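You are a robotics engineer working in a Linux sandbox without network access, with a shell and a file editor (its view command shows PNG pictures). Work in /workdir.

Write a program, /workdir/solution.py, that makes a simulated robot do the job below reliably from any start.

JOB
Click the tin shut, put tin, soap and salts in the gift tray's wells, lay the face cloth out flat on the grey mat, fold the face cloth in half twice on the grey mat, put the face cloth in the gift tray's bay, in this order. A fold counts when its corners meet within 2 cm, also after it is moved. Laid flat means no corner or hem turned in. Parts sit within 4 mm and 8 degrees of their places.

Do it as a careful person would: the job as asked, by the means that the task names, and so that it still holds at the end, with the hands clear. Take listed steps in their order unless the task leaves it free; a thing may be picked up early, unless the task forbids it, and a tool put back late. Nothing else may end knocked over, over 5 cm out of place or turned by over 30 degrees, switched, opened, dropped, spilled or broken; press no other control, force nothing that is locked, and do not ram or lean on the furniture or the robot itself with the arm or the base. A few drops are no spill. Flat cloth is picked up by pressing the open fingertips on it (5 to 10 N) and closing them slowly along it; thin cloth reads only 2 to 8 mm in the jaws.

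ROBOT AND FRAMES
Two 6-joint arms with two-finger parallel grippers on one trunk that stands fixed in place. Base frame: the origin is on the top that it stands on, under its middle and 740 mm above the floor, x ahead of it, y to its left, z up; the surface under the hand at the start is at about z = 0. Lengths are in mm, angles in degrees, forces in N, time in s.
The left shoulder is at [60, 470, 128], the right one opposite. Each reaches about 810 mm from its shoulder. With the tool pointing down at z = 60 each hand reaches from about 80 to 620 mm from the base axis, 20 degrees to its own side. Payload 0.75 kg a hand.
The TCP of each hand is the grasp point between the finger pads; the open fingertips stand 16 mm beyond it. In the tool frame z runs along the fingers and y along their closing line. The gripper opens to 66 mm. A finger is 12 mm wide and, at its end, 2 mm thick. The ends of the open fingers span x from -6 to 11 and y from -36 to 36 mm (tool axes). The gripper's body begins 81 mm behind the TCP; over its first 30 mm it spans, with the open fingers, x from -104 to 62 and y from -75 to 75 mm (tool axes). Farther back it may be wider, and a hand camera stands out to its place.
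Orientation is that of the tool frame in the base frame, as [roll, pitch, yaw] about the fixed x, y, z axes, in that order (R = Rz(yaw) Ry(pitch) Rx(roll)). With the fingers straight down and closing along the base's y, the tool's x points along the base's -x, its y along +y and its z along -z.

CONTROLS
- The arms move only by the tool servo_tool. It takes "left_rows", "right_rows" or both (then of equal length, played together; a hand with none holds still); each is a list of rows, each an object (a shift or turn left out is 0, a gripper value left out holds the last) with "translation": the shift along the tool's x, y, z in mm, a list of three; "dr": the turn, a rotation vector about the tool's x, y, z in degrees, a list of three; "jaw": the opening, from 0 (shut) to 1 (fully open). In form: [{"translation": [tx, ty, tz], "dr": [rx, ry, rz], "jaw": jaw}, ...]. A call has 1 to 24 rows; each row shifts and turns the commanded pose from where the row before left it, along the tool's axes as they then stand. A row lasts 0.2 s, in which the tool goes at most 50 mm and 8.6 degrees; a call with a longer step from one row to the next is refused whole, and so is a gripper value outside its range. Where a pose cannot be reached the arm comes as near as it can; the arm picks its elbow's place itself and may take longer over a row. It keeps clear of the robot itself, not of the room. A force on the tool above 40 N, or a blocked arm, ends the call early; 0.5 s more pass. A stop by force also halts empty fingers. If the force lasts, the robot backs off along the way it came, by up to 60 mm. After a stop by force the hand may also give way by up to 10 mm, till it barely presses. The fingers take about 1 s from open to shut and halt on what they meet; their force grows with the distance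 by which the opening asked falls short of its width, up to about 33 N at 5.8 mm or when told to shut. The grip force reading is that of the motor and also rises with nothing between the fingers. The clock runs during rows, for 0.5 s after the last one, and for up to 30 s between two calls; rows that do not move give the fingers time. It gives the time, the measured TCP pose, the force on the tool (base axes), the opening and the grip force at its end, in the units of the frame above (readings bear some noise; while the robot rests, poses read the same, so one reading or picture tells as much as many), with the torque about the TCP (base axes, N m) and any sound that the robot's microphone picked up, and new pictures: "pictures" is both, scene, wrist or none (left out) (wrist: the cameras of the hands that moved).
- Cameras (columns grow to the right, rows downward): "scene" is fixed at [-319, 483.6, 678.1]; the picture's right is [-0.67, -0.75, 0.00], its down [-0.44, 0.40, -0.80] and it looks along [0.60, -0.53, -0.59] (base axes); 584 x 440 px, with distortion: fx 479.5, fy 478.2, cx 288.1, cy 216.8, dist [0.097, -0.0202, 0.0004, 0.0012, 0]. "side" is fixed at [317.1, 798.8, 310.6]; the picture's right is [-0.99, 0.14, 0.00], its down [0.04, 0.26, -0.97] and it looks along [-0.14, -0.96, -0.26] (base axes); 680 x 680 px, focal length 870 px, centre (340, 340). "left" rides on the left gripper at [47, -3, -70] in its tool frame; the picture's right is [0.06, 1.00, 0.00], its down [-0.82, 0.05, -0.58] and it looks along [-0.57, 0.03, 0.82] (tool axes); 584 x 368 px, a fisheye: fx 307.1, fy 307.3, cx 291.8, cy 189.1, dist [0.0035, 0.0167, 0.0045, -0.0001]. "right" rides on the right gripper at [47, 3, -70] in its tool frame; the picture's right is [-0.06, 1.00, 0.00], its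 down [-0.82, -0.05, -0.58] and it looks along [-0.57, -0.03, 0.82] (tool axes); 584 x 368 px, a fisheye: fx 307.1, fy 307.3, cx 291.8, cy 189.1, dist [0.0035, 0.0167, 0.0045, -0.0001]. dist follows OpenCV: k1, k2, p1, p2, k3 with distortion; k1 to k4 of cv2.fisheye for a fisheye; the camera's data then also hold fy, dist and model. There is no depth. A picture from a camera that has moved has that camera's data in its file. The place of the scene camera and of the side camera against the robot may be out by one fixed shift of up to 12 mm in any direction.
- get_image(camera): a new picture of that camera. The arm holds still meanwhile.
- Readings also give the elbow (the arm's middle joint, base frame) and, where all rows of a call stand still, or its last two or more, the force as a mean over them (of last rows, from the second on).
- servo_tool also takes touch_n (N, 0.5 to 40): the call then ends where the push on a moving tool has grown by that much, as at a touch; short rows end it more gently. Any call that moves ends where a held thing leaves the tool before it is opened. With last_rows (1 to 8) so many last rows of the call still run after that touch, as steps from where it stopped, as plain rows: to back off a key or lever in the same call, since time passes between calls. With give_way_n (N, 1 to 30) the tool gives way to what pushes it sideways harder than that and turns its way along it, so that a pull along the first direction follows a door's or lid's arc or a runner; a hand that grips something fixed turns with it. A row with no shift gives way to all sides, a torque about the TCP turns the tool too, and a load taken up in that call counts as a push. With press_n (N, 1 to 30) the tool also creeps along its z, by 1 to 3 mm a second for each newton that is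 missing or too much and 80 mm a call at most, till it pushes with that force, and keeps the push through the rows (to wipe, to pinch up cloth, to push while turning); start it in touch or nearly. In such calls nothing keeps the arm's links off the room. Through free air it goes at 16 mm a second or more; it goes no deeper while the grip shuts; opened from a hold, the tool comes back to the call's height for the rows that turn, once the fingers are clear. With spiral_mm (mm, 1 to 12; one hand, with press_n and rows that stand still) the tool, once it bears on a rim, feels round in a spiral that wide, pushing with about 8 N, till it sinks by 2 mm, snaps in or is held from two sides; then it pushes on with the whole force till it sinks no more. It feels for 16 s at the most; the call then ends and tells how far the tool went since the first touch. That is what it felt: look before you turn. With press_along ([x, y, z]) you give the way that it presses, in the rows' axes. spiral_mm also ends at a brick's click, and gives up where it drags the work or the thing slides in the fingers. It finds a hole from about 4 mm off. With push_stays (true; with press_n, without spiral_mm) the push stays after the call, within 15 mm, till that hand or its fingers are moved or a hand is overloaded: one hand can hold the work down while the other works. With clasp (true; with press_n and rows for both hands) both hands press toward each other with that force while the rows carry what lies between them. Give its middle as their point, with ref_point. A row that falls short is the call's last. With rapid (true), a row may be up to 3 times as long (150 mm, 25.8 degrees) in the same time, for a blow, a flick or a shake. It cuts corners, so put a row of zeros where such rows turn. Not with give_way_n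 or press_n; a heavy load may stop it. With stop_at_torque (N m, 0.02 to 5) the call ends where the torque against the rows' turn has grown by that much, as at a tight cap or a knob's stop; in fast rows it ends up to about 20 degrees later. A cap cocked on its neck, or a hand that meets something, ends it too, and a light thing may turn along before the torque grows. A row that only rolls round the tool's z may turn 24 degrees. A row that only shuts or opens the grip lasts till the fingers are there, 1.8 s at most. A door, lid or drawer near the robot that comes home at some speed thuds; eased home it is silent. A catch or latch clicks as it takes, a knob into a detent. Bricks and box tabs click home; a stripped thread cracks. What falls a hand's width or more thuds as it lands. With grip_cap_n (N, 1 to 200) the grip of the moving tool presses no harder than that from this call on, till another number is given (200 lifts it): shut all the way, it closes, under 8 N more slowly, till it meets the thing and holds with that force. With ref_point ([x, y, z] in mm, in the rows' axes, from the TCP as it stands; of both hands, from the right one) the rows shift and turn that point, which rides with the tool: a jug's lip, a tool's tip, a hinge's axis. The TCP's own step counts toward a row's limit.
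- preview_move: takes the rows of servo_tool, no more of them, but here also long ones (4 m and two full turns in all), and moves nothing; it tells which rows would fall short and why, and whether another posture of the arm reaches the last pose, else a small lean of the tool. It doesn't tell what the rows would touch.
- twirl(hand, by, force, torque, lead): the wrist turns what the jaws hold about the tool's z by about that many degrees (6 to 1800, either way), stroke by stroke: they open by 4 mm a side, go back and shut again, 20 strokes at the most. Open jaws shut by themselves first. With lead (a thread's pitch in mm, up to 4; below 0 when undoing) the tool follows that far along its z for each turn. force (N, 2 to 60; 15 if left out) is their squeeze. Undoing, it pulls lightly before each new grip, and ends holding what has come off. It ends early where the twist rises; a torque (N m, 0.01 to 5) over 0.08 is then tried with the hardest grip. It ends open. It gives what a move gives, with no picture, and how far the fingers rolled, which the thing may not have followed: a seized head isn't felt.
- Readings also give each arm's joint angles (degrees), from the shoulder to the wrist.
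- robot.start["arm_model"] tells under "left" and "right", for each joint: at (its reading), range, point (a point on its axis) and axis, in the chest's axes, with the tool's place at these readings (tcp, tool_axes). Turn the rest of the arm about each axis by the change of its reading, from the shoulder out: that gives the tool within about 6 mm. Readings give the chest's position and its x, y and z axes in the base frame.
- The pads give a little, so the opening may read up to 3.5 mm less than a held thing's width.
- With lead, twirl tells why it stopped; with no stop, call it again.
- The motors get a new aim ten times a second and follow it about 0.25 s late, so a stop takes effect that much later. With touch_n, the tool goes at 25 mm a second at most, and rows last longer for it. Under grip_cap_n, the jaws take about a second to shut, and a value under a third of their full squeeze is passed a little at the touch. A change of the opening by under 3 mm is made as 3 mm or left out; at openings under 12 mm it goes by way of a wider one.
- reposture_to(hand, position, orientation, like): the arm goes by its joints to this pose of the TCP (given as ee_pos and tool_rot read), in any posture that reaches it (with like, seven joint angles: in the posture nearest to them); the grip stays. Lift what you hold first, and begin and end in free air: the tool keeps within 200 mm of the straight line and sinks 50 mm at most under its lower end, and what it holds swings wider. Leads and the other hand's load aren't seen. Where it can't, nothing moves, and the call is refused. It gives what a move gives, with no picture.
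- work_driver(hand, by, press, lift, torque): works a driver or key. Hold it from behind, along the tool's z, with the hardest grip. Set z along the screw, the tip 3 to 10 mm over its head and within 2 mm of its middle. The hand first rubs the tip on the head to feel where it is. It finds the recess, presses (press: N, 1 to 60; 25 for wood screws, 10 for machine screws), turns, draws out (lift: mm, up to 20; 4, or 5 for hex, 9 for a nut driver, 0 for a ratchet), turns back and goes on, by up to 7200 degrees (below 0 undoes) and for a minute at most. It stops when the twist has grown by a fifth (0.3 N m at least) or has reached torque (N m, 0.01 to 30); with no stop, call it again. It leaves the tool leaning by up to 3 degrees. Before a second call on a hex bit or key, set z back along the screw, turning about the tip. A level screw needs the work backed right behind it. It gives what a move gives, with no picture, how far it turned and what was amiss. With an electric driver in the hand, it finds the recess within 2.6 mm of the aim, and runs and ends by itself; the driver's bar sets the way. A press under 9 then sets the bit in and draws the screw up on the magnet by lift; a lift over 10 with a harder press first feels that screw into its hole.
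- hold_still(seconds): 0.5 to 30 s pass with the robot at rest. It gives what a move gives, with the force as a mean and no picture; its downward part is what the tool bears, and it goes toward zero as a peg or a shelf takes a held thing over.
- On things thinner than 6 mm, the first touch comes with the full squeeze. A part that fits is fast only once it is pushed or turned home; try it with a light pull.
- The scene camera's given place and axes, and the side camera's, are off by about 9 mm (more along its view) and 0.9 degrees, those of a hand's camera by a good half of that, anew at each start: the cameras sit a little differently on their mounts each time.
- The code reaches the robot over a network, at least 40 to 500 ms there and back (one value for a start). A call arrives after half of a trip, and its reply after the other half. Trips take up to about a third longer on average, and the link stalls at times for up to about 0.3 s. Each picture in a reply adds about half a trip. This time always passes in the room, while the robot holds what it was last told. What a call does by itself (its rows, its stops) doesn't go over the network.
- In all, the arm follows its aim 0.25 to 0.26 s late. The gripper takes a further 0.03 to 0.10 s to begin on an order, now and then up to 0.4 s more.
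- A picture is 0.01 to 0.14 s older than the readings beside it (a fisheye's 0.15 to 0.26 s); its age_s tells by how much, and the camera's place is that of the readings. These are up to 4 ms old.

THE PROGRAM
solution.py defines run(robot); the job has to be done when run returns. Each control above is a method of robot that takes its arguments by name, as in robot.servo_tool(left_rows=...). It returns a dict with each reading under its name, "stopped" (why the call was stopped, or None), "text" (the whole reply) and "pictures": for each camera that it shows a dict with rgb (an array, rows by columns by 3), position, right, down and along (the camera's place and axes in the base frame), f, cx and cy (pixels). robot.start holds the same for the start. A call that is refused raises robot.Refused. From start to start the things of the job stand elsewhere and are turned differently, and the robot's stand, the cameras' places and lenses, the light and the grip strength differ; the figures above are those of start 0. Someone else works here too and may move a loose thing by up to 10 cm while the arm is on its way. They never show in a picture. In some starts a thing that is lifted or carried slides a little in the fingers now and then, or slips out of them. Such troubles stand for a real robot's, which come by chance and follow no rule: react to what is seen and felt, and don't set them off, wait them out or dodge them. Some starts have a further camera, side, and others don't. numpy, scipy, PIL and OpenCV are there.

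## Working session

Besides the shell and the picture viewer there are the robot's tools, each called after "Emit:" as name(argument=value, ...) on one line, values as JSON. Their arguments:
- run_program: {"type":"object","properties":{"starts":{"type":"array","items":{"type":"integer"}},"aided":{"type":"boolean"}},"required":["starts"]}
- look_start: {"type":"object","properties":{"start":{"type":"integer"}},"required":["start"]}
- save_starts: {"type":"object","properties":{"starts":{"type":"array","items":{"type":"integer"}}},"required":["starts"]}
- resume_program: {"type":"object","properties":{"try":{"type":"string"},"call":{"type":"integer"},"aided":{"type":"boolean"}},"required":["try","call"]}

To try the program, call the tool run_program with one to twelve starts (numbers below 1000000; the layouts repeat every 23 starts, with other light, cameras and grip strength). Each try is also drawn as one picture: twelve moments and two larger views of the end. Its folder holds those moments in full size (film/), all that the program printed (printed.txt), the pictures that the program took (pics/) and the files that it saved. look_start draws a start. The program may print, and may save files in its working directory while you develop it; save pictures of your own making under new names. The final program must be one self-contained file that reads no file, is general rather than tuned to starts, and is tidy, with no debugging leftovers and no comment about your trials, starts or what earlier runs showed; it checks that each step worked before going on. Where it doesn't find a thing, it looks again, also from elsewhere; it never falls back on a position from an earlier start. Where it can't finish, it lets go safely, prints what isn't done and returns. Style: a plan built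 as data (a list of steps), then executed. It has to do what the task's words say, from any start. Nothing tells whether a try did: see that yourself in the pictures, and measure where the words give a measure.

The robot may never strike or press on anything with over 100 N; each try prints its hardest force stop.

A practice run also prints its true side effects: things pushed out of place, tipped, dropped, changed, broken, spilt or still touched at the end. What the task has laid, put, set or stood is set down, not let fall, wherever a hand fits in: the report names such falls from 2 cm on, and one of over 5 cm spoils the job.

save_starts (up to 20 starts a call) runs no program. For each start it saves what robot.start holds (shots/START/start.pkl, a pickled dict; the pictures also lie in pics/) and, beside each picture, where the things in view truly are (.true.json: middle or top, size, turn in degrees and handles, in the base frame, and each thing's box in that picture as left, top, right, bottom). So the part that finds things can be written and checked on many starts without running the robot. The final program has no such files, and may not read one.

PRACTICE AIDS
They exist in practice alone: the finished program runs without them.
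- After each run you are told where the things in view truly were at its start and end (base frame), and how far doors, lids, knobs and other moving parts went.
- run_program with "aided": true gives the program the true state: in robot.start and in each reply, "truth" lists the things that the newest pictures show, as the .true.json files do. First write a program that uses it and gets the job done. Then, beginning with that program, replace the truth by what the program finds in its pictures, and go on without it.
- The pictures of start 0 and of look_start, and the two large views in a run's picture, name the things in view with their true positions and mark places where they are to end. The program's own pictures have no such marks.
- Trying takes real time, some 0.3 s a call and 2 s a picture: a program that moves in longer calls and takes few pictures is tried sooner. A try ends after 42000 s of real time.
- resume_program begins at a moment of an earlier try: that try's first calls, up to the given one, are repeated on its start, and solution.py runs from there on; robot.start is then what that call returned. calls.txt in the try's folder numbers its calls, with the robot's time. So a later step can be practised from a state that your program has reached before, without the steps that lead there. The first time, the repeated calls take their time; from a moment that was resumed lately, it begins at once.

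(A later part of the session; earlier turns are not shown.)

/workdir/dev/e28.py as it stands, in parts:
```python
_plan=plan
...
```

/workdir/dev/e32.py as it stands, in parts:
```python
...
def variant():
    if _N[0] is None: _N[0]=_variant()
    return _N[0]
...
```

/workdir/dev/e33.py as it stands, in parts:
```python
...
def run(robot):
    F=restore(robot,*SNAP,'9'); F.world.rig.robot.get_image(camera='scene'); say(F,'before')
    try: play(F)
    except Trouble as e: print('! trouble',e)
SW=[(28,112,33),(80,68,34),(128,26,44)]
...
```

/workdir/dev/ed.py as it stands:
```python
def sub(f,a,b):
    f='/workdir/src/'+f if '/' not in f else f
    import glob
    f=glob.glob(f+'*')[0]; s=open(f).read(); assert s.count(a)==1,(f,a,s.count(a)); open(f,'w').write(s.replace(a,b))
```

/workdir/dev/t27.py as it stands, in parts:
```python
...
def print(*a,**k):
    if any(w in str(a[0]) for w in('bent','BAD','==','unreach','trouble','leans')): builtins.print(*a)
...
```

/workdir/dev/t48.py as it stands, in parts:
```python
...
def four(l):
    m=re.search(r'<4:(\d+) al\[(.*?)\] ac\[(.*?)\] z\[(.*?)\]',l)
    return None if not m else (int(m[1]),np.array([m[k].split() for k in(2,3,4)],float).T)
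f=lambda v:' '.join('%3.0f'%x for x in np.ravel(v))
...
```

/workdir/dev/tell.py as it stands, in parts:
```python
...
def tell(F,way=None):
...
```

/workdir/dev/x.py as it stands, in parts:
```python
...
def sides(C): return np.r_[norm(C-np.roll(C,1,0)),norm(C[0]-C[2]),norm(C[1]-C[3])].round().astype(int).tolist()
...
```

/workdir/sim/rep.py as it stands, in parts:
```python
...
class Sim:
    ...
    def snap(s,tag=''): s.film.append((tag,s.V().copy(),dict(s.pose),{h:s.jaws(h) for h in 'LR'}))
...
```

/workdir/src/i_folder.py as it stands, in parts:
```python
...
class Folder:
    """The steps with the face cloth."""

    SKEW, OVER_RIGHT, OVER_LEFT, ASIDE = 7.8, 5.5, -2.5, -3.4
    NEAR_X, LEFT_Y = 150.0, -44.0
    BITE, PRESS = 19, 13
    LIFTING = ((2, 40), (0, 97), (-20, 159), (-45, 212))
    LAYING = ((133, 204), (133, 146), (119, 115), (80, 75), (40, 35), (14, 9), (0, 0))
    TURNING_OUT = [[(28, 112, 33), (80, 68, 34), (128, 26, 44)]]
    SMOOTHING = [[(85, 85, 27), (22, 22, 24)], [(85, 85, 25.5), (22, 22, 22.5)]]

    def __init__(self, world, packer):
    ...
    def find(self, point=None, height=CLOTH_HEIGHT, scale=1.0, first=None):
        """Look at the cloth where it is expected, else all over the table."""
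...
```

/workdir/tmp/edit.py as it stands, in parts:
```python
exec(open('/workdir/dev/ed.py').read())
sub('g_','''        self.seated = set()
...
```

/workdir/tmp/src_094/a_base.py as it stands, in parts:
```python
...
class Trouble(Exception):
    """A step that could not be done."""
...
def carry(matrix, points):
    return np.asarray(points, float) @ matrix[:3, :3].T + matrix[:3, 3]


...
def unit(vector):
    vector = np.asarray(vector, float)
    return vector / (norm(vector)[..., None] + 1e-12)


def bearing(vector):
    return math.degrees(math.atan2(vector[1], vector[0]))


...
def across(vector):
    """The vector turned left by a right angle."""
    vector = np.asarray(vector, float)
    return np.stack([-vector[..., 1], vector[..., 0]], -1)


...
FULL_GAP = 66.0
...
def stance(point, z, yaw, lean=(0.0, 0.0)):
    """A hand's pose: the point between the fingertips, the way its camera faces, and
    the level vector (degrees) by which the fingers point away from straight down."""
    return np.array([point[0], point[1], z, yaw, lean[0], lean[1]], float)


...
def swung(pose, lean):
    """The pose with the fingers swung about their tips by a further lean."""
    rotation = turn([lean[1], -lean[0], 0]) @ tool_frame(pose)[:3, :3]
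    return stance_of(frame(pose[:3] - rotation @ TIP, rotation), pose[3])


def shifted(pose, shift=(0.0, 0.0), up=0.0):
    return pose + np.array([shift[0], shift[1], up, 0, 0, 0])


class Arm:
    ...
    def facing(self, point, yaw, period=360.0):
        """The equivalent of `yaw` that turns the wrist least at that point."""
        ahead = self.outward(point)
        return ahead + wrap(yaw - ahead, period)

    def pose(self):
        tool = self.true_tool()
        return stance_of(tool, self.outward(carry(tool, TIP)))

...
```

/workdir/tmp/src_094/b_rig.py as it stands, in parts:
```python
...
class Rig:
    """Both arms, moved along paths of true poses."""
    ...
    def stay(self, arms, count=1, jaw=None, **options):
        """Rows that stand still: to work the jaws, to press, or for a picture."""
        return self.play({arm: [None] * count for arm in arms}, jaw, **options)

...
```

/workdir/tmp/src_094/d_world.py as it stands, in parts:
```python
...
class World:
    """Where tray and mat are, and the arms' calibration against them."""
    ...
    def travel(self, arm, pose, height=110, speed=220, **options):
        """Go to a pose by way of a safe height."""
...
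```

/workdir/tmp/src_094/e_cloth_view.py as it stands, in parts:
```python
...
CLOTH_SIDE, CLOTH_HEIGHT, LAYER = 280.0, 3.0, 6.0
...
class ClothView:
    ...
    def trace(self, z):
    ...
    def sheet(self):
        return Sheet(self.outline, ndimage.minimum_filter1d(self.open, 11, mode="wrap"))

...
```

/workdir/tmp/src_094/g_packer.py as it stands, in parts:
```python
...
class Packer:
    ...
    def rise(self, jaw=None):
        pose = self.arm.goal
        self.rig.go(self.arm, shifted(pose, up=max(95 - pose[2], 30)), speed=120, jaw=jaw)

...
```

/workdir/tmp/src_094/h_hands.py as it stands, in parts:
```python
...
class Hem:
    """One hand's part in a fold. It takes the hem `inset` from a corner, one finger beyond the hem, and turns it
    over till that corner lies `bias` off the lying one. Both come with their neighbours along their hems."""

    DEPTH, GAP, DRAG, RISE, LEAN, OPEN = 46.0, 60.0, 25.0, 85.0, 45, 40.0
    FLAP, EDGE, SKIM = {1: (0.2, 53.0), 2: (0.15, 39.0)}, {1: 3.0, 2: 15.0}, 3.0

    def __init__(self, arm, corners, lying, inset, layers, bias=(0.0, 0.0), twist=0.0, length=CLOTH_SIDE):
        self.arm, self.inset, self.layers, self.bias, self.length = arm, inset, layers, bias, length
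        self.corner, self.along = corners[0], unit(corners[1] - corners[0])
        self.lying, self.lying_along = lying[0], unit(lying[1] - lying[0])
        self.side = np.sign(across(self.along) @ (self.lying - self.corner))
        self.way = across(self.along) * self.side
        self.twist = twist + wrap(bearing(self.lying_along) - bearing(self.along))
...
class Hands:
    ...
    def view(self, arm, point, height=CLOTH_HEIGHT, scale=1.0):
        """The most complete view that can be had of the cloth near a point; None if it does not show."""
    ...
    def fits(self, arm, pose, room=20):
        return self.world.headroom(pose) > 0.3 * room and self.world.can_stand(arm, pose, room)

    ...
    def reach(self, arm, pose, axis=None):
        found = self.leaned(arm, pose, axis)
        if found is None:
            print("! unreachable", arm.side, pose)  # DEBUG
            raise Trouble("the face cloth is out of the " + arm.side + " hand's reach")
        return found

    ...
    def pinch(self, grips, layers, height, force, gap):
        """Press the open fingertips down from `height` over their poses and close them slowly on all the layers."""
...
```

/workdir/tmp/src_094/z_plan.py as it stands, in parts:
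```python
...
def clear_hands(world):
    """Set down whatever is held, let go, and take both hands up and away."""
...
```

```bash
cd /workdir && python3 - <<'E'
exec(open('/workdir/dev/ed.py').read())
sub('i_','7.8, 5.5, -2.5, -3.4','7.1, 5.5, -2.5, -1.6')
sub('h_','2: (0.15, 39.0)','2: (0.15, 41.0)')
E
sed -n 1,200p src/b_rig.py; grep -n "^def \|^class \|    def " src/a_base.py src/d_world.py; sed -n '/def stance/,/^def tool_frame/p' src/a_base.py | head -70
```

```text
# ---------------------------------------------------------------- motion

class Rig:
    """Both arms, moved along paths of true poses."""

    def __init__(self, robot):
        self.robot = robot
        self.left, self.right = Arm("left", robot.start), Arm("right", robot.start)
        self.reply = robot.start
        self.snaps = 0

    def call(self, name, **arguments):
        self.reply = getattr(self.robot, name)(**arguments)
        for arm in (self.left, self.right):
            arm.update(self.reply)
        self.snaps += any("snap" in line or "click" in line
                          for line in self.reply["text"].splitlines() if line.startswith("heard"))
        return self.reply

    def move(self, paths, speed=160.0, rest=1, jaw=None, **options):
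        """Play `paths` (arm: list of poses, of equal length) together; True if not stopped."""
        tracks = {arm: [] for arm in paths}
        last = {arm: arm.goal for arm in paths}
        for poses in zip(*paths.values()):
            steps = [pose - last[arm] for arm, pose in zip(paths, poses)]
            count = max(1, *(math.ceil(max(norm(step[:3]) / (0.2 * speed), norm(step[3:]) / 7.0) - 1e-6)
                             for step in steps))
            for arm, step in zip(paths, steps):
                tracks[arm] += [last[arm] + step * (k + 1) / count for k in range(count)]
                last[arm] = tracks[arm][-1]
        return self.play({arm: track + track[-1:] * rest for arm, track in tracks.items()}, jaw, **options)

    def go(self, arm, *poses, **options):
        return self.move({arm: poses}, **options)

    def lower(self, arm, pose, heights, **options):
        """Come down on a pose by steps; each step mends what the joints' friction left of the last."""
        return all(self.go(arm, shifted(pose, up=height), speed=60, **options) for height in heights)

    def unlock(self, arm, pose):
        """Bring an arm whose elbow is nearly straight to a pose by its joints; rows would stall there."""
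        if arm.joints[2] < arm.limits[2, 0] + 12:
            tool, like = tool_frame(pose), np.zeros(7)
            like[JOINTS] = arm.posture(pose)[0]
            self.call("reposture_to", hand=arm.side, position=tool[:3, 3].tolist(), like=like.tolist(),
                      orientation=Rotation.from_matrix(tool[:3, :3]).as_euler("xyz", degrees=True).tolist())
            arm.goal, arm.aimed = arm.pose(), arm.joints

    def stay(self, arms, count=1, jaw=None, **options):
        """Rows that stand still: to work the jaws, to press, or for a picture."""
        return self.play({arm: [None] * count for arm in arms}, jaw, **options)

    def play(self, tracks, jaw=None, pictures=None, **options):
        length = len(next(iter(tracks.values())))
        for first in range(0, length, 24):
            arguments = dict(options)
            if pictures and first + 24 >= length:
                arguments["pictures"] = pictures
            for arm, track in tracks.items():
                gaps = jaw.get(arm) if isinstance(jaw, dict) else jaw
                gaps = list(gaps) if np.ndim(gaps) else [gaps]
                gaps = (gaps + gaps[-1:] * length)[first:first + 24]
                arguments[arm.side + "_rows"] = self.rows(arm, track[first:first + 24], gaps)
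            reply = self.call("servo_tool", **arguments)
            stopped = reply["stopped"] or ("out of reach" in reply["text"]
                                           and any(norm((arm.pose() - arm.goal)[:3]) > 15 for arm in tracks))
            if stopped or "press_n" in options:
                for arm in tracks:
                    arm.goal = arm.pose()
            if stopped:
                return False
        return True

    @staticmethod
    def rows(arm, track, gaps):
        """Rows that take the arm through true poses (None stands still), leading each joint by its lag."""
        joints, _ = arm.solve(arm.read, arm.joints)
        joints = joints - 0.4 * np.clip(joints - arm.aimed, -0.2, 0.2)
        rows, command = [], arm.tool(joints + arm.drift * JOINT_LAG)
        for pose, gap in zip(track, gaps):
            shift = spin = np.zeros(3)
            if pose is not None:
                wanted = arm.solve(tool_frame(pose), joints + arm.offsets)[0] - arm.offsets
                arm.drift = np.clip(arm.drift + (wanted - joints) / 0.12, -1, 1)
                joints, arm.aimed, arm.goal = wanted, wanted, pose
                step = inverse(command) @ arm.tool(joints + arm.drift * JOINT_LAG)
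                shift, spin = (part * min(1.0, most / (norm(part) + 1e-9))
                               for part, most in ((step[:3, 3], 49.5), (turn_of(step[:3, :3]), 8.5)))
                command = command @ nudge(np.r_[shift, spin])
            rows.append({"translation": shift.tolist(), "dr": spin.tolist()})
            if gap is not None:
                rows[-1]["jaw"] = float(np.clip(gap / FULL_GAP, 0, 1))
        return rows
src/a_base.py:21:class Trouble(Exception):
src/a_base.py:25:class DeadEnd(Trouble):
src/a_base.py:31:def turn(vector):
src/a_base.py:36:def turn_of(matrix):
src/a_base.py:40:def frame(position, rotation=None):
src/a_base.py:48:def flat_frame(x, y, yaw, z=0.0):
src/a_base.py:52:def nudge(step):
src/a_base.py:57:def inverse(matrix):
src/a_base.py:61:def carry(matrix, points):
src/a_base.py:65:def raised(points, z):
src/a_base.py:70:def norm(vector):
src/a_base.py:74:def unit(vector):
src/a_base.py:79:def bearing(vector):
src/a_base.py:83:def heading(angle):
src/a_base.py:87:def across(vector):
src/a_base.py:93:def wrap(angle, period=360.0):
src/a_base.py:97:def distance_to_leg(point, start, end):
src/a_base.py:102:def outside_box(points, centre, size):
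src/a_base.py:109:class Camera:
src/a_base.py:112:    def __init__(self, picture):
src/a_base.py:121:    def _stretch(self, angle):
src/a_base.py:125:    def project(self, local):
src/a_base.py:140:    def pixels(self, points):
src/a_base.py:143:    def rays(self, pixels):
src/a_base.py:158:    def on_plane(self, pixels, z):
src/a_base.py:173:def stance(point, z, yaw, lean=(0.0, 0.0)):
src/a_base.py:179:def tool_frame(pose):
src/a_base.py:184:def stance_of(tool, near):
src/a_base.py:193:def swung(pose, lean):
src/a_base.py:199:def shifted(pose, shift=(0.0, 0.0), up=0.0):
src/a_base.py:203:class Arm:
src/a_base.py:206:    def __init__(self, side, start):
src/a_base.py:228:    def update(self, reply):
src/a_base.py:237:    def chain(self, joints):
src/a_base.py:247:    def tool(self, joints):
src/a_base.py:250:    def solve(self, target, joints):
src/a_base.py:262:    def correction(self, joints, offsets=None):
src/a_base.py:267:    def true_tool(self):
src/a_base.py:270:    def outward(self, point):
src/a_base.py:274:    def facing(self, point, yaw, period=360.0):
src/a_base.py:279:    def pose(self):
src/a_base.py:283:    def posture(self, pose):
src/a_base.py:291:    def reaches(self, pose):
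src/d_world.py:10:def room_for_hand(pose, bases):
src/d_world.py:20:def room_between(first, second):
src/d_world.py:27:class Sighting:
src/d_world.py:30:    def __init__(self, arm, thing, fit, play):
src/d_world.py:38:class World:
src/d_world.py:41:    def __init__(self, rig):
src/d_world.py:48:    def tray(self):
src/d_world.py:52:    def mat(self):
src/d_world.py:55:    def can_stand(self, arm, pose, room=15):
src/d_world.py:58:    def headroom(self, pose):
src/d_world.py:65:    def rest_pose(self, arm):
src/d_world.py:70:    def park(self, arm, **options):
src/d_world.py:77:    def within_reach(self, arm, pose):
src/d_world.py:82:    def travel(self, arm, pose, height=110, speed=220, **options):
src/d_world.py:92:    def vantage(self, arm, target, distance, twist, tilt, aim):
src/d_world.py:107:    def camera(self, arm):
src/d_world.py:115:    def look(self, arm, target, distance, twist, tilt, aim=30):
src/d_world.py:126:    def clear_for(self, thing, camera):
src/d_world.py:133:    def level(self, place):
src/d_world.py:136:    def discover(self, arm, thing, spots, part):
src/d_world.py:153:    def note(self, arm, thing, fit):
src/d_world.py:157:    def sight(self, arm, thing, camera):
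src/d_world.py:167:    def follow_tray(self, camera, hidden=False, search=False):
src/d_world.py:183:    def sight_fingers(self, arm, camera):
src/d_world.py:189:    def adjust(self):
src/d_world.py:194:        def unpack(values):
src/d_world.py:201:        def misses(values):
src/d_world.py:225:    def survey(self):
def stance(point, z, yaw, lean=(0.0, 0.0)):
    """A hand's pose: the point between the fingertips, the way its camera faces, and
    the level vector (degrees) by which the fingers point away from straight down."""
    return np.array([point[0], point[1], z, yaw, lean[0], lean[1]], float)


def tool_frame(pose):
def stance_of(tool, near):
    """The pose of a tool frame, with the equivalent of its yaw that is nearest to `near`."""
    fingers = tool[:3, 2]
    lean = unit(fingers[:2]) * math.degrees(math.atan2(norm(fingers[:2]), -fingers[2]))
    upright = turn([lean[1], -lean[0], 0]).T @ tool[:3, :3]
    tip = carry(tool, TIP)
    return stance(tip, tip[2], near + wrap(bearing(-upright[:, 0]) - near), lean)


def swung(pose, lean):
    """The pose with the fingers swung about their tips by a further lean."""
    rotation = turn([lean[1], -lean[0], 0]) @ tool_frame(pose)[:3, :3]
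    return stance_of(frame(pose[:3] - rotation @ TIP, rotation), pose[3])


def shifted(pose, shift=(0.0, 0.0), up=0.0):
    return pose + np.array([shift[0], shift[1], up, 0, 0, 0])


class Arm:
    """One arm's kinematics, its readings and the joint offsets found by calibration."""

    def __init__(self, side, start):
        model = start["arm_model"][side]
        chest = frame(start["chest position"], np.array(start["chest axes"], float).T)
        self.side = side
        self.zero = np.array(model["at"], float)[JOINTS]
        self.limits = np.array(model["range"], float)[JOINTS]
        self.points = carry(chest, np.array(model["point"])[JOINTS])
        self.axes = unit(np.array(model["axis"], float)[JOINTS]) @ chest[:3, :3].T
        self.home = chest @ frame(model["tcp"], Rotation.from_matrix(np.array(model["tool_axes"]).T).as_matrix())
        self.base = self.points[0, :2]
        upper, fore = self.points[2] - self.points[1], self.points[4] - self.points[2]
        self.span = norm(upper) + norm(fore)
        straight = self.zero[2] - math.degrees(math.atan2(np.cross(upper, fore) @ self.axes[2], upper @ fore))
        self.limits[2, 0] = max(self.limits[2, 0], straight + 6)  # the elbow keeps to one side of straight
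        self.hand_length = norm(self.home[:3, 3] - self.points[4])
        self.offsets = np.zeros(6)
        self.update(start)
        self.given_mount = inverse(self.read) @ Camera(start["pictures"][side]).place
        self.mount = self.given_mount
        self.goal = self.pose()
        self.aimed, self.drift = self.joints, np.zeros(6)

    def update(self, reply):
        side = self.side
        rotation = Rotation.from_euler("xyz", reply[side + "_tool_rot"], degrees=True).as_matrix()
        self.read = frame(reply[side + "_ee_pos"], rotation)
        self.joints = np.array(reply[side + "_joint angles"], float)[JOINTS]
        self.force = np.array(reply[side + "_ft_force"], float)
        self.gap = float(reply[side + "_finger_gap"])
        self.grip = float(reply[side + "_grasp_force"])

    def chain(self, joints):
        """The tool's frame and each joint's axis and point at these joint angles."""
        moved, axes, points = np.eye(4), [], []
        for axis, point, angle in zip(self.axes, self.points, joints - self.zero):
            axes.append(moved[:3, :3] @ axis)
            points.append(carry(moved, point))
            rotation = turn(axis * angle)
            moved = moved @ frame(point - rotation @ point, rotation)
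        return moved @ self.home, np.array(axes), np.array(points)
```

```bash
cd /workdir && cat > dev/e35.py <<'E'
def op(F,kind,bite=19,force=10,swing=13,inset=70):
    hands,arm,W=F.hands,F.right,F.world; rig=hands.rig; sq=F.view.sheet; K=sq.corners; way=across(sq.ahead)
    if kind=='crease':
        along=unit(K[0]-K[3]); inward=across(along); g=K[3]+along*inset+inward*bite; k=1.0
    else:
        inward=unit(K[2]-K[0]); along=-across(inward); g=K[0]+inward*(bite+8); k=1.42
    grip=None
    for tilt,flip in product(sorted(range(-28,29,4),key=abs),(0,180)):
        p=swung(stance(g,0,arm.facing(g,bearing(along)+flip),along*tilt),inward*swing)
        if grip is None and hands.fits(arm,p) and hands.fits(arm,shifted(p,up=60)): grip=p
    if grip is None: raise Trouble('no grip')
    W.travel(arm,shifted(grip,up=65),jaw=FULL_GAP,rest=2,pictures='wrist')
    print('!  op',kind,grip.round(),tell(F,way))
    hands.pinch({arm:grip},2,18,force,FULL_GAP)
    print('!  took2',arm.gap,(arm.pose()-grip)[:3].round(),tell(F,way))
    end=shifted(grip,-inward*8,13)
    up=[hands.reach(arm,shifted(grip,inward*r*k,z*k)) for r,z in ((2,40/k),(5,90),(20,140),(60,165))]
    path=[hands.reach(arm,shifted(end,inward*r*k,z*k)) for r,z in ((135,150),(115,120),(88,86),(56,50),(28,24),(8,6),(0,0))]
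    hands.carry({arm:up},90); print('!  hang2',arm.gap,tell(F,way))
    hands.carry({arm:path},90,pictures='scene')
    print('!  laid2',arm.gap,tell(F,way))
    rig.stay([arm],5,jaw=FULL_GAP); hands.rise([arm]); r=tell(F,way); print('!  free2',r)
    F.find(sq.middle,3*LAYER,0.65); print('!  moved',(F.view.middle-sq.middle).round(),F.view.sheet.sides.round())
    return r.startswith('<4') and int(r[3:].split()[0])<45
OPS=[('crease',{}),('corner',{})]
def run(robot):
    W=World(Rig(robot)); steps=_plan(W); n=variant(); F=steps[6].action.__self__; kind,v=OPS[n%3//2]; print('! V',n,kind)
    try:
        for k in (0,5,6,7,8,9):
            if k>6: snap(F,str(k))
            steps[k].action()
        snap(F,'10')
        for m in range(2):
            if not op(F,kind,**v): break
    except Trouble as e: print('! trouble',e)
    clear_hands(W)
E
dev/pbuild.sh dev/e35.py; python3 - <<'E'
import re
s=open('/workdir/src/e_cloth_view.py').read(); print(s[:4200])
E
```

```text
# ---------------------------------------------------------------- the cloth in pictures

CLOTH_SIDE, CLOTH_HEIGHT, LAYER = 280.0, 3.0, 6.0


def fit_line(points):
    """A point on the best line, its direction (first point to last) and the points' scatter."""
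    middle = points.mean(0)
    _, spread, axes = np.linalg.svd(points - middle, full_matrices=False)
    return middle, axes[0] * np.sign(axes[0] @ (points[-1] - points[0])), spread[1] / math.sqrt(len(points))


def meeting(point_a, way_a, point_b, way_b):
    return point_a + way_a * ((point_b - point_a) @ across(way_b)) / (way_a @ across(way_b) + 1e-9)


class Corner:
    """A corner of the cloth's outline; `flaw` is small for a true corner that lies flat."""

    def __init__(self, point, inward, angle, flaw):
        self.point, self.inward, self.angle, self.flaw = point, inward, angle, flaw

    def inside(self, depth):
        return self.point + depth * heading(self.inward)


def outside_polygon(points, polygon):
    """How far each point lies outside a polygon; below 0 inside it."""
    polygon = np.asarray(polygon, np.float32)
    return np.array([-cv2.pointPolygonTest(polygon, (float(x), float(y)), True) for x, y in points])


class Sheet:
    """The four-sided figure that fits an outline where it is `shown`. Its corners: far right, far left, near left,
    near right."""

    def __init__(self, outline, shown=slice(None)):
        corners = cv2.boxPoints(cv2.minAreaRect(outline.astype(np.float32))).astype(float)
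        corners = np.array(sorted(corners, key=lambda corner: (bearing(corner - corners.mean(0)) + 90) % 360))
        for reach in (16, 6, 4):
            lines = [self.edge(outline[shown], a, b, reach) for a, b in zip(corners, np.roll(corners, -1, 0))]
            corners = np.array([meeting(*lines[k - 1], *lines[k]) for k in range(4)])
        self.corners, self.middle = corners, corners.mean(0)
        self.sides = norm(np.roll(corners, -1, 0) - corners)
        self.ahead = unit(corners[0] + corners[1] - corners[2] - corners[3])
        self.size = np.array([self.sides[1::2].mean(), self.sides[::2].mean()])
        self.misfit = max(np.abs(outside_polygon(outline[shown], corners)).max(initial=0),
                          outside_polygon(corners, outline).max() - 2)

    @staticmethod
    def edge(outline, start, end, reach):
        way = unit(end - start)
        share = (outline - start) @ way / norm(end - start)
        near = (np.abs((outline - start) @ across(way)) < reach) & (np.abs(share - 0.5) < 0.44)
        return fit_line(outline[near][np.argsort(share[near])])[:2] if near.sum() > 12 else (start, way)

    def corner(self, index):
        return Corner(self.corners[index], bearing(self.middle - self.corners[index]), 90.0, 0.0)

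    def from_open_corner(self, offsets):
        """Points at these distances ahead and to the right of the near left corner."""
        return self.corners[2] + np.asarray(offsets) @ unit(self.corners[[1, 3]] - self.corners[2])


class ClothView:
    """The cloth's outline on the table, anticlockwise in steps of 2 mm, from one picture."""

    STEP = 2.0

    def __init__(self, camera, z=CLOTH_HEIGHT, surely=False):
        self.camera, self.clear = camera, clear_mask(camera.rgb, 3, surely)
        self.outline, self.open = np.zeros((0, 2)), np.zeros(0, bool)
        red, green, blue = np.moveaxis(cv2.GaussianBlur(camera.rgb, (0, 0), 0.8).astype(int), -1, 0)
        pink, glare = cloth_mask(camera.rgb), (red > 240) & (blue > 185) & (green - blue < 24)
        labels, _ = ndimage.label(pink | glare)
        patches = []
        for label in np.flatnonzero(np.bincount(labels[pink], minlength=1) > 300):
            pixels = np.argwhere(pink & (labels == label))[:, ::-1]
            middle = camera.on_plane(pixels.mean(0), z)
            if -120 < middle[0] < 620 and abs(middle[1]) < 750:
                patches.append((labels == label) & hull_mask(pixels, pink.shape))
        self.mask = ndimage.binary_fill_holes(max(patches, key=np.sum)) if patches else None
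        if patches:
            self.trace(z)

    def trace(self, z):
        fine = cv2.resize(cv2.GaussianBlur(self.mask.astype(np.float32), (0, 0)
```

Emit:
run_program(starts=[621,622,623,624,625,626,627,628,630,631,632,633], aided=true)

```text
start 621: the program ran to its end; ended at 396 s after 124 calls; force stops 3, the hardest at 51 N; side effects: none; picture: runs/096_start621/film.png
truly, at the start (base frame, mm): scrub tin middle [314.0, 137.0, 23.0], turned 147.0 degrees; soap bar middle [282.0, 269.0, 20.0], turned 139.0 degrees; bath salt tube middle [228.0, 189.0, 37.0], turned 147.0 degrees; tin lid middle [364.0, 220.0, 12.0], turned 147.0 degrees; face cloth middle [283.0, -546.0, 22.0], its own corners [[252.0, -615.0, 6.0], [335.0, -558.0, 3.0], [316.0, -409.0, 3.0], [188.0, -594.0, 5.0]], 33% lying open; grey mat top [185.0, -160.0, 0.0], turned 90.0 degrees; gift tray's bay top [300.0, 209.0, 6.0], turned 147.0 degrees; gift tray middle [278.0, 174.0, 12.0], turned 147.0 degrees
truly, at the end (base frame, mm): scrub tin middle [314.0, 137.0, 23.0], turned 147.0 degrees; soap bar middle [282.0, 269.0, 20.0], turned 139.0 degrees; bath salt tube middle [228.0, 189.0, 37.0], turned 147.0 degrees; tin lid middle [364.0, 220.0, 12.0], turned 147.0 degrees; face cloth middle [212.0, -188.0, 13.0], its own corners [[143.0, -132.0, 21.0], [147.0, -117.0, 18.0], [146.0, -123.0, 9.0], [152.0, -121.0, 4.0]], 25% lying open; grey mat top [185.0, -160.0, 0.0], turned 90.0 degrees; gift tray's bay top [300.0, 209.0, 6.0], turned 147.0 degrees; gift tray middle [278.0, 174.0, 12.0], turned 147.0 degrees
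wall 977 s |

start 622: the program ran to its end; ended at 454 s after 145 calls; force stops 0; side effects: none; picture: runs/096_start622/film.png
truly, at the start (base frame, mm): scrub tin middle [242.0, 87.0, 23.0], turned 88.0 degrees; soap bar middle [340.0, 181.0, 20.0], turned 80.0 degrees; bath salt tube middle [244.0, 187.0, 37.0], turned 88.0 degrees; tin lid middle [339.0, 85.0, 12.0], turned 88.0 degrees; face cloth middle [306.0, -437.0, 22.0], its own corners [[272.0, -508.0, 3.0], [355.0, -454.0, 3.0], [352.0, -302.0, 3.0], [209.0, -481.0, 4.0]], 33% lying open; grey mat top [185.0, -110.0, 0.0], turned 90.0 degrees; gift tray's bay top [297.0, 135.0, 6.0], turned 88.0 degrees; gift tray middle [256.0, 136.0, 12.0], turned 88.0 degrees
truly, at the end (base frame, mm): scrub tin middle [242.0, 87.0, 23.0], turned 88.0 degrees; soap bar middle [340.0, 181.0, 20.0], turned 80.0 degrees; bath salt tube middle [244.0, 187.0, 37.0], turned 88.0 degrees; tin lid middle [339.0, 85.0, 12.0], turned 88.0 degrees; face cloth middle [249.0, -195.0, 13.0], its own corners [[199.0, -129.0, 22.0], [186.0, -119.0, 15.0], [203.0, -119.0, 6.0], [173.0, -148.0, 12.0]], 27% lying open; grey mat top [185.0, -110.0, 0.0], turned 90.0 degrees; gift tray's bay top [297.0, 135.0, 6.0], turned 88.0 degrees; gift tray middle [256.0, 136.0, 12.0], turned 88.0 degrees; cotton bud pot middle [675.0, -380.0, 48.0], turned -75.0 degrees; jar candle middle [665.0, -500.0, 45.0], turned -100.0 degrees
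wall 1168 s |

start 623: the program ran to its end; ended at 358 s after 119 calls; force stops 0; side effects: none; picture: runs/096_start623/film.png
truly, at the start (base frame, mm): scrub tin middle [237.0, 244.0, 23.0], turned 31.0 degrees; soap bar middle [369.0, 215.0, 20.0], turned 23.0 degrees; bath salt tube middle [322.0, 298.0, 37.0], turned 31.0 degrees; tin lid middle [289.0, 162.0, 12.0], turned 31.0 degrees; face cloth middle [350.0, -419.0, 20.0], its own corners [[304.0, -480.0, 3.0], [398.0, -448.0, 3.0], [419.0, -292.0, 3.0], [246.0, -448.0, 4.0]], 35% lying open; grey mat top [185.0, -110.0, 0.0], turned 90.0 degrees; gift tray's bay top [307.0, 225.0, 6.0], turned 31.0 degrees; gift tray middle [286.0, 260.0, 12.0], turned 31.0 degrees
truly, at the end (base frame, mm): scrub tin middle [237.0, 244.0, 23.0], turned 31.0 degrees; soap bar middle [369.0, 215.0, 20.0], turned 23.0 degrees; bath salt tube middle [322.0, 298.0, 37.0], turned 31.0 degrees; tin lid middle [289.0, 162.0, 12.0], turned 31.0 degrees; face cloth middle [213.0, -169.0, 15.0], its own corners [[143.0, -118.0, 26.0], [151.0, -97.0, 16.0], [157.0, -98.0, 3.0], [152.0, -148.0, 3.0]], 25% lying open; grey mat top [185.0, -110.0, 0.0], turned 90.0 degrees; gift tray's bay top [307.0, 225.0, 6.0], turned 31.0 degrees; gift tray middle [286.0, 260.0, 12.0], turned 31.0 degrees; cotton bud pot middle [675.0, -380.0, 48.0], turned -75.0 degrees; jar candle middle [665.0, -500.0, 45.0], turned -100.0 degrees
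wall 862 s |

start 624: the program ran to its end; ended at 345 s after 112 calls; force stops 1, the hardest at 43 N; side effects: none; picture: runs/096_start624/film.png
truly, at the start (base frame, mm): scrub tin middle [267.0, 243.0, 23.0], turned -96.0 degrees; soap bar middle [163.0, 155.0, 20.0], turned -104.0 degrees; bath salt tube middle [259.0, 143.0, 37.0], turned -96.0 degrees; tin lid middle [170.0, 251.0, 12.0], turned -96.0 degrees; face cloth middle [283.0, -552.0, 21.0], its own corners [[271.0, -627.0, 5.0], [336.0, -551.0, 3.0], [285.0, -411.0, 3.0], [194.0, -623.0, 4.0]], 34% lying open; grey mat top [185.0, -210.0, 0.0], turned 90.0 degrees; gift tray's bay top [209.0, 198.0, 6.0], turned -96.0 degrees; gift tray middle [250.0, 194.0, 12.0], turned -96.0 degrees
truly, at the end (base frame, mm): scrub tin middle [267.0, 243.0, 23.0], turned -96.0 degrees; soap bar middle [163.0, 155.0, 20.0], turned -104.0 degrees; bath salt tube middle [259.0, 143.0, 37.0], turned -96.0 degrees; tin lid middle [170.0, 251.0, 12.0], turned -96.0 degrees; face cloth middle [211.0, -182.0, 15.0], its own corners [[144.0, -122.0, 23.0], [151.0, -111.0, 8.0], [132.0, -125.0, 9.0], [151.0, -133.0, 3.0]], 25% lying open; grey mat top [185.0, -210.0, 0.0], turned 90.0 degrees; gift tray's bay top [209.0, 198.0, 6.0], turned -96.0 degrees; gift tray middle [250.0, 194.0, 12.0], turned -96.0 degrees
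wall 986 s |

start 625: the program ran to its end; ended at 318 s after 107 calls; force stops 0; side effects: none; picture: runs/096_start625/film.png
truly, at the start (base frame, mm): scrub tin middle [204.0, 263.0, 23.0], turned -86.0 degrees; soap bar middle [117.0, 158.0, 20.0], turned -94.0 degrees; bath salt tube middle [213.0, 163.0, 37.0], turned -86.0 degrees; tin lid middle [108.0, 254.0, 12.0], turned -86.0 degrees; face cloth middle [310.0, -505.0, 20.0], its own corners [[286.0, -575.0, 4.0], [364.0, -515.0, 3.0], [335.0, -363.0, 3.0], [205.0, -560.0, 4.0]], 35% lying open; grey mat top [185.0, -210.0, 0.0], turned 90.0 degrees; gift tray's bay top [155.0, 209.0, 6.0], turned -86.0 degrees; gift tray middle [196.0, 212.0, 12.0], turned -86.0 degrees
truly, at the end (base frame, mm): scrub tin middle [204.0, 263.0, 23.0], turned -86.0 degrees; soap bar middle [117.0, 158.0, 20.0], turned -94.0 degrees; bath salt tube middle [213.0, 163.0, 37.0], turned -86.0 degrees; tin lid middle [108.0, 254.0, 12.0], turned -86.0 degrees; face cloth middle [218.0, -189.0, 14.0], its own corners [[147.0, -136.0, 23.0], [155.0, -117.0, 18.0], [149.0, -131.0, 9.0], [157.0, -125.0, 4.0]], 26% lying open; grey mat top [185.0, -210.0, 0.0], turned 90.0 degrees; gift tray's bay top [155.0, 209.0, 6.0], turned -86.0 degrees; gift tray middle [196.0, 212.0, 12.0], turned -86.0 degrees; cotton bud pot middle [675.0, -480.0, 48.0], turned -75.0 degrees
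wall 891 s |

start 626: the program ran to its end; ended at 449 s after 147 calls; force stops 0; side effects: none; picture: runs/096_start626/film.png
truly, at the start (base frame, mm): scrub tin middle [288.0, 172.0, 23.0], turned 105.0 degrees; soap bar middle [354.0, 290.0, 20.0], turned 97.0 degrees; bath salt tube middle [261.0, 268.0, 37.0], turned 105.0 degrees; tin lid middle [381.0, 198.0, 12.0], turned 105.0 degrees; face cloth middle [271.0, -333.0, 21.0], its own corners [[260.0, -407.0, 5.0], [327.0, -338.0, 3.0], [285.0, -192.0, 3.0], [178.0, -399.0, 5.0]], 35% lying open; grey mat top [185.0, -60.0, 0.0], turned 90.0 degrees; gift tray's bay top [327.0, 233.0, 6.0], turned 105.0 degrees; gift tray middle [287.0, 223.0, 12.0], turned 105.0 degrees; cotton bud pot middle [675.0, -330.0, 48.0], turned -75.0 degrees
truly, at the end (base frame, mm): scrub tin middle [288.0, 172.0, 23.0], turned 105.0 degrees; soap bar middle [354.0, 290.0, 20.0], turned 97.0 degrees; bath salt tube middle [261.0, 268.0, 37.0], turned 105.0 degrees; tin lid middle [381.0, 198.0, 12.0], turned 105.0 degrees; face cloth middle [225.0, -173.0, 13.0], its own corners [[160.0, -124.0, 22.0], [164.0, -108.0, 18.0], [141.0, -114.0, 12.0], [150.0, -124.0, 4.0]], 27% lying open; grey mat top [185.0, -60.0, 0.0], turned 90.0 degrees; gift tray's bay top [327.0, 233.0, 6.0], turned 105.0 degrees; gift tray middle [287.0, 223.0, 12.0], turned 105.0 degrees; jar candle middle [665.0, -450.0, 45.0], turned -100.0 degrees; cotton bud pot middle [675.0, -330.0, 48.0], turned -75.0 degrees
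wall 1081 s |

start 627: the program ran to its end; ended at 429 s after 139 calls; force stops 0; side effects: none; picture: runs/096_start627/film.png
truly, at the start (base frame, mm): scrub tin middle [285.0, 184.0, 23.0], turned -172.0 degrees; soap bar middle [176.0, 264.0, 20.0], turned 180.0 degrees; bath salt tube middle [186.0, 169.0, 37.0], turned -172.0 degrees; tin lid middle [270.0, 280.0, 12.0], turned -172.0 degrees; face cloth middle [277.0, -406.0, 22.0], its own corners [[249.0, -476.0, 6.0], [329.0, -418.0, 3.0], [301.0, -267.0, 3.0], [179.0, -457.0, 4.0]], 33% lying open; grey mat top [185.0, -110.0, 0.0], turned 90.0 degrees; gift tray's bay top [229.0, 230.0, 6.0], turned -172.0 degrees; gift tray middle [234.0, 189.0, 12.0], turned -172.0 degrees
truly, at the end (base frame, mm): scrub tin middle [285.0, 184.0, 23.0], turned -172.0 degrees; soap bar middle [176.0, 264.0, 20.0], turned 180.0 degrees; bath salt tube middle [186.0, 169.0, 37.0], turned -172.0 degrees; tin lid middle [270.0, 280.0, 12.0], turned -172.0 degrees; face cloth middle [207.0, -186.0, 13.0], its own corners [[136.0, -127.0, 19.0], [140.0, -114.0, 15.0], [140.0, -124.0, 8.0], [143.0, -133.0, 3.0]], 27% lying open; grey mat top [185.0, -110.0, 0.0], turned 90.0 degrees; gift tray's bay top [229.0, 230.0, 6.0], turned -172.0 degrees; gift tray middle [234.0, 189.0, 12.0], turned -172.0 degrees; cotton bud pot middle [675.0, -380.0, 48.0], turned -75.0 degrees; jar candle middle [665.0, -500.0, 45.0], turned -100.0 degrees
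wall 1044 s |

start 628: the program ran to its end; ended at 432 s after 124 calls; force stops 0; side effects: none; picture: runs/096_start628/film.png
truly, at the start (base frame, mm): scrub tin middle [304.0, 177.0, 23.0], turned -175.0 degrees; soap bar middle [198.0, 263.0, 20.0], turned 177.0 degrees; bath salt tube middle [204.0, 167.0, 37.0], turned -175.0 degrees; tin lid middle [294.0, 274.0, 12.0], turned -175.0 degrees; face cloth middle [316.0, -575.0, 21.0], its own corners [[284.0, -648.0, 5.0], [366.0, -592.0, 3.0], [358.0, -439.0, 3.0], [211.0, -613.0, 5.0]], 34% lying open; grey mat top [185.0, -210.0, 0.0], turned 90.0 degrees; gift tray's bay top [250.0, 226.0, 6.0], turned -175.0 degrees; gift tray middle [253.0, 185.0, 12.0], turned -175.0 degrees
truly, at the end (base frame, mm): scrub tin middle [304.0, 177.0, 23.0], turned -175.0 degrees; soap bar middle [198.0, 263.0, 20.0], turned 177.0 degrees; bath salt tube middle [204.0, 167.0, 37.0], turned -175.0 degrees; tin lid middle [294.0, 274.0, 12.0], turned -175.0 degrees; face cloth middle [250.0, -177.0, 13.0], its own corners [[191.0, -119.0, 22.0], [193.0, -94.0, 15.0], [199.0, -99.0, 8.0], [174.0, -128.0, 10.0]], 28% lying open; grey mat top [185.0, -210.0, 0.0], turned 90.0 degrees; gift tray's bay top [250.0, 226.0, 6.0], turned -175.0 degrees; gift tray middle [253.0, 185.0, 12.0], turned -175.0 degrees; cotton bud pot middle [675.0, -480.0, 48.0], turned -75.0 degrees
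wall 1161 s |

start 630: the program ran to its end; ended at 407 s after 118 calls; force stops 0; side effects: none; picture: runs/096_start630/film.png
truly, at the start (base frame, mm): scrub tin middle [299.0, 244.0, 23.0], turned -136.0 degrees; soap bar middle [163.0, 243.0, 20.0], turned -144.0 degrees; bath salt tube middle [229.0, 173.0, 37.0], turned -136.0 degrees; tin lid middle [230.0, 312.0, 12.0], turned -136.0 degrees; face cloth middle [305.0, -537.0, 21.0], its own corners [[285.0, -610.0, 7.0], [361.0, -547.0, 3.0], [327.0, -397.0, 3.0], [213.0, -598.0, 4.0]], 34% lying open; grey mat top [185.0, -210.0, 0.0], turned 90.0 degrees; gift tray's bay top [226.0, 247.0, 6.0], turned -136.0 degrees; gift tray middle [255.0, 218.0, 12.0], turned -136.0 degrees
truly, at the end (base frame, mm): scrub tin middle [299.0, 244.0, 23.0], turned -136.0 degrees; soap bar middle [163.0, 243.0, 20.0], turned -144.0 degrees; bath salt tube middle [229.0, 173.0, 37.0], turned -136.0 degrees; tin lid middle [230.0, 312.0, 12.0], turned -136.0 degrees; face cloth middle [211.0, -185.0, 14.0], its own corners [[140.0, -131.0, 19.0], [151.0, -113.0, 13.0], [133.0, -130.0, 9.0], [143.0, -139.0, 3.0]], 26% lying open; grey mat top [185.0, -210.0, 0.0], turned 90.0 degrees; gift tray's bay top [226.0, 247.0, 6.0], turned -136.0 degrees; gift tray middle [255.0, 218.0, 12.0], turned -136.0 degrees; cotton bud pot middle [675.0, -480.0, 48.0], turned -75.0 degrees
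wall 1016 s |

start 631: the program ran to its end; ended at 380 s after 123 calls; force stops 0; side effects: none; picture: runs/096_start631/film.png
truly, at the start (base frame, mm): scrub tin middle [221.0, 225.0, 23.0], turned -9.0 degrees; soap bar middle [304.0, 118.0, 20.0], turned -17.0 degrees; bath salt tube middle [321.0, 212.0, 37.0], turned -9.0 degrees; tin lid middle [209.0, 129.0, 12.0], turned -9.0 degrees; face cloth middle [302.0, -391.0, 21.0], its own corners [[282.0, -464.0, 8.0], [356.0, -397.0, 3.0], [315.0, -250.0, 3.0], [216.0, -455.0, 5.0]], 33% lying open; grey mat top [185.0, -110.0, 0.0], turned 90.0 degrees; gift tray's bay top [263.0, 165.0, 6.0], turned -9.0 degrees; gift tray middle [269.0, 206.0, 12.0], turned -9.0 degrees; cotton bud pot middle [675.0, -380.0, 48.0], turned -75.0 degrees; jar candle middle [665.0, -500.0, 45.0], turned -100.0 degrees
truly, at the end (base frame, mm): scrub tin middle [221.0, 225.0, 23.0], turned -9.0 degrees; soap bar middle [304.0, 118.0, 20.0], turned -17.0 degrees; bath salt tube middle [321.0, 212.0, 37.0], turned -9.0 degrees; tin lid middle [209.0, 129.0, 12.0], turned -9.0 degrees; face cloth middle [248.0, -183.0, 14.0], its own corners [[193.0, -118.0, 22.0], [199.0, -96.0, 14.0], [201.0, -106.0, 6.0], [179.0, -128.0, 10.0]], 27% lying open; grey mat top [185.0, -110.0, 0.0], turned 90.0 degrees; gift tray's bay top [263.0, 165.0, 6.0], turned -9.0 degrees; gift tray middle [269.0, 206.0, 12.0], turned -9.0 degrees; cotton bud pot middle [675.0, -380.0, 48.0], turned -75.0 degrees; jar candle middle [665.0, -500.0, 45.0], turned -100.0 degrees
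wall 1076 s |

start 632: the program ran to its end; ended at 412 s after 125 calls; force stops 0; side effects: none; picture: runs/096_start632/film.png
truly, at the start (base frame, mm): scrub tin middle [231.0, 211.0, 23.0], turned -39.0 degrees; soap bar middle [249.0, 76.0, 20.0], turned -47.0 degrees; bath salt tube middle [311.0, 150.0, 37.0], turned -39.0 degrees; tin lid middle [172.0, 134.0, 12.0], turned -39.0 degrees; face cloth middle [285.0, -480.0, 23.0], its own corners [[284.0, -554.0, 6.0], [335.0, -471.0, 3.0], [251.0, -342.0, 3.0], [225.0, -564.0, 4.0]], 31% lying open; grey mat top [185.0, -210.0, 0.0], turned 90.0 degrees; gift tray's bay top [237.0, 138.0, 6.0], turned -39.0 degrees; gift tray middle [263.0, 170.0, 12.0], turned -39.0 degrees; cotton bud pot middle [675.0, -480.0, 48.0], turned -75.0 degrees; jar candle middle [665.0, -600.0, 45.0], turned -100.0 degrees
truly, at the end (base frame, mm): scrub tin middle [231.0, 211.0, 23.0], turned -39.0 degrees; soap bar middle [249.0, 76.0, 20.0], turned -47.0 degrees; bath salt tube middle [311.0, 150.0, 37.0], turned -39.0 degrees; tin lid middle [172.0, 134.0, 12.0], turned -39.0 degrees; face cloth middle [205.0, -176.0, 17.0], its own corners [[130.0, -147.0, 35.0], [128.0, -124.0, 25.0], [124.0, -142.0, 3.0], [136.0, -153.0, 5.0]], 24% lying open; grey mat top [185.0, -210.0, 0.0], turned 90.0 degrees; gift tray's bay top [237.0, 138.0, 6.0], turned -39.0 degrees; gift tray middle [263.0, 170.0, 12.0], turned -39.0 degrees
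wall 1018 s |

start 633: the program ran to its end; ended at 356 s after 112 calls; force stops 0; side effects: none; picture: runs/096_start633/film.png
truly, at the start (base frame, mm): scrub tin middle [222.0, 262.0, 23.0], turned -75.0 degrees; soap bar middle [156.0, 144.0, 20.0], turned -83.0 degrees; bath salt tube middle [249.0, 166.0, 37.0], turned -75.0 degrees; tin lid middle [129.0, 236.0, 12.0], turned -75.0 degrees; face cloth middle [309.0, -542.0, 23.0], its own corners [[299.0, -616.0, 5.0], [359.0, -537.0, 3.0], [291.0, -402.0, 3.0], [231.0, -619.0, 4.0]], 32% lying open; grey mat top [185.0, -210.0, 0.0], turned 90.0 degrees; gift tray's bay top [183.0, 201.0, 6.0], turned -75.0 degrees; gift tray middle [223.0, 211.0, 12.0], turned -75.0 degrees; cotton bud pot middle [675.0, -480.0, 48.0], turned -75.0 degrees
truly, at the end (base frame, mm): scrub tin middle [222.0, 262.0, 23.0], turned -75.0 degrees; soap bar middle [156.0, 144.0, 20.0], turned -83.0 degrees; bath salt tube middle [249.0, 166.0, 37.0], turned -75.0 degrees; tin lid middle [129.0, 236.0, 12.0], turned -75.0 degrees; face cloth middle [240.0, -176.0, 13.0], its own corners [[192.0, -116.0, 26.0], [190.0, -95.0, 18.0], [192.0, -95.0, 11.0], [164.0, -111.0, 8.0]], 28% lying open; grey mat top [185.0, -210.0, 0.0], turned 90.0 degrees; gift tray's bay top [183.0, 201.0, 6.0], turned -75.0 degrees; gift tray middle [223.0, 211.0, 12.0], turned -75.0 degrees; cotton bud pot middle [675.0, -480.0, 48.0], turned -75.0 degrees
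wall 1041 s |
```

```bash
cd /workdir && T=stroked python3 dev/t48.py 96 | sort -k2,2 -s; cat > dev/t117.py <<'E'
exec(open('/workdir/dev/t48.py').read().split('import os')[0])
for d in sorted(glob.glob('/workdir/runs/%03d_*'%int(sys.argv[1]))):
    T=[l[1:].strip() for l in open(d+'/trace.txt') if l.startswith('!')]; last=None
    for l in T:
        if l.startswith('op'): last=four(l); kind=l.split()[1]; gaps=[]
        if l[:5] in('took2','hang2','laid2'): gaps.append(l.split()[1])
        if l.startswith('free2') and last and four(l):
            e=four(l)[1]-last[1]; e[:,:2]-=e[:,:2].mean(0); print(d[-3:],kind,'%2d -> %2d'%(last[0],four(l)[0]),'al',f(e[:,0]),'| ac',f(e[:,1]),'| z',f(four(l)[1][:,2]),gaps)
        if l.startswith('trouble'): print(d[-3:],l)
E
python3 dev/t117.py 96 | sort -k2,2 -s
```

```text
622 corner          |  8   7   5  -8 || 16: -15   2 |  5   6 | -1  10 z25 || 16: -16   1 |  5   6 | -2   8 z24
628 corner          |  7   3   1  -7 || 14: -13   3 |  2   5 |  4   7 z21 || 14: -13   2 |  2   6 |  4   6 z21
631 corner          |  7   7   4  -5 || 14: -14   4 |  5   4 |  2   4 z21 || 14: -14   1 |  5   3 |  2   3 z22
633 corner          | 10   9   4 -11 || 18: -14   4 |  4  10 | -6   8 z23 || 16: -13   1 |  4  10 | -6   6 z23
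621 crease          |  8   7   6 -10 || 14: -14   2 |  6   8 |  0   2 z21 || 13: -13   1 |  6   8 | -0   2 z22 trouble the face cloth was not caught in all its layers
623 crease          |  8   8   7  -6 || 16: -16   5 |  6   4 | -2   6 z22 || 16: -16   0 |  5   4 | -2   4 z23
624 crease          | 10   9   5 -10 || 12:  -9   4 |  7   9 | -3   4 z25 || 12:  -9   3 |  5  10 | -3   4 z23
625 crease          |  7   6   2  -9 || 18: -16   0 |  4   8 |  2  10 z22 || 18: -16   0 |  3   8 |  2  10 z22
626 crease          | 10   7   9  -9 || 24: -16   7 | 10   7 | -6  15 z24 || 19:  -8   3 | 10   8 | -3  14 z28
627 crease          | 10   7   5 -12 || 12:  -8   5 |  6  10 |  2   4 z21 || 11: -10   2 |  6  10 |  2   2 z21
630 crease          |  5   3   0  -6 || 15: -15   0 |  0   5 |  4   6 z21 || 15: -15   0 |  0   5 |  4   6 z21
632 crease          |  9   7   4 -12 || 13: -10   6 |  4  12 | -4   2 z24 || 13:  -8   3 |  4  12 | -4  -0 z24
start variant         | fold1 R(s,x) L(s,x) | max c0-c1 | c2-c3 | mov-lie  z0 || bay max ...
622 corner 16 -> 35 al   9   7  -1 -14 | ac  -7 -10  20  -4 | z  17   3   4   3 ['10.3', '9.5', '9.5']
622 corner 35 -> 42 al   1  -5   8  -4 | ac  10   2  -8  -6 | z  22  15   6  12 ['9.5', '8.7', '9.1']
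628 corner 14 -> 33 al   2   7   4 -12 | ac  -4   0   9  -6 | z  20  16   8   9 ['10.9', '10.2', '9.5']
628 corner 33 -> 39 al  -6   1   8  -4 | ac   2   1   0  -3 | z  22  15   8  10 ['11.9', '11.2', '11.2']
631 corner 14 -> 32 al   2   8   2 -10 | ac  -3   2   9  -8 | z  23  17   8   9 ['9.6', '9.3', '9.3']
631 corner 32 -> 38 al  -1   1   3  -3 | ac   2   2  -1  -2 | z  22  14   6  10 ['9.6', '9.0', '9.0']
633 corner 16 -> 27 al   1   3   2  -6 | ac   0   1   7  -8 | z  28  18  10   8 ['9.0', '8.8', '8.8']
633 corner 27 -> 32 al  -3   3   3  -3 | ac   4   2  -1  -4 | z  26  18  11   8 ['10.0', '9.0', '9.2']
621 crease 13 -> 13 al  -1  -1  -3   5 | ac  -4  -2  -4  10 | z  21  18   9   4 ['12.6', '11.2', '11.2']
623 crease 16 -> 51 al   6  12  14 -32 | ac -11  -1   6   6 | z  26  16   3   3 ['14.2', '12.2', '12.5']
624 crease 12 -> 20 al   1   7   1  -9 | ac  -8   0  -5  12 | z  23  14   6   3 ['11.2', '9.4', '9.4']
624 crease 20 -> 24 al   6   2  -7  -0 | ac   4   6 -11   1 | z  23   8   9   3 ['10.9', '10.0', '10.0']
625 crease 18 -> 25 al   2   5   2  -8 | ac  -7  -0  -2  10 | z  25  13   6   3 ['15.1', '13.0', '13.3']
625 crease 25 -> 21 al  -4  -4  -6  14 | ac  -2  -3   0   5 | z  23  18   9   4 ['12.8', '11.0', '11.0']
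626 crease 19 -> 18 al   1   6  -2  -5 | ac  -6   0  -5  11 | z  24  16  10   3 ['15.7', '13.7', '13.9']
626 crease 18 -> 24 al  -2   1  -1   2 | ac   3   5  -5  -3 | z  22  18  12   4 ['14.4', '13.1', '12.7']
627 crease 11 -> 20 al   2   4  -0  -6 | ac  -6   0  -1   7 | z  19  14   8   3 ['14.0', '12.6', '13.0']
627 crease 20 -> 19 al  -2   0  -0   2 | ac  -0  -0  -2   2 | z  19  15   8   3 ['15.1', '13.0', '13.0']
630 crease 15 -> 24 al   1   3   0  -4 | ac  -4   8  -4   0 | z  20  17  11   5 ['11.8', '10.0', '10.0']
630 crease 24 -> 27 al   2   3   0  -5 | ac  -0  -2  -4   6 | z  19  13   9   3 ['11.0', '10.4', '10.4']
632 crease 13 -> 20 al   3   7  -1 -10 | ac  -0   5 -13   9 | z  25  15   8   3 ['10.5', '9.7', '9.7']
632 crease 20 -> 30 al  -2   8  -3  -2 | ac  -0  -4   2   2 | z  35  25   3   5 ['12.7', '10.5', '10.8']
621 trouble the face cloth was not caught in all its layers
```

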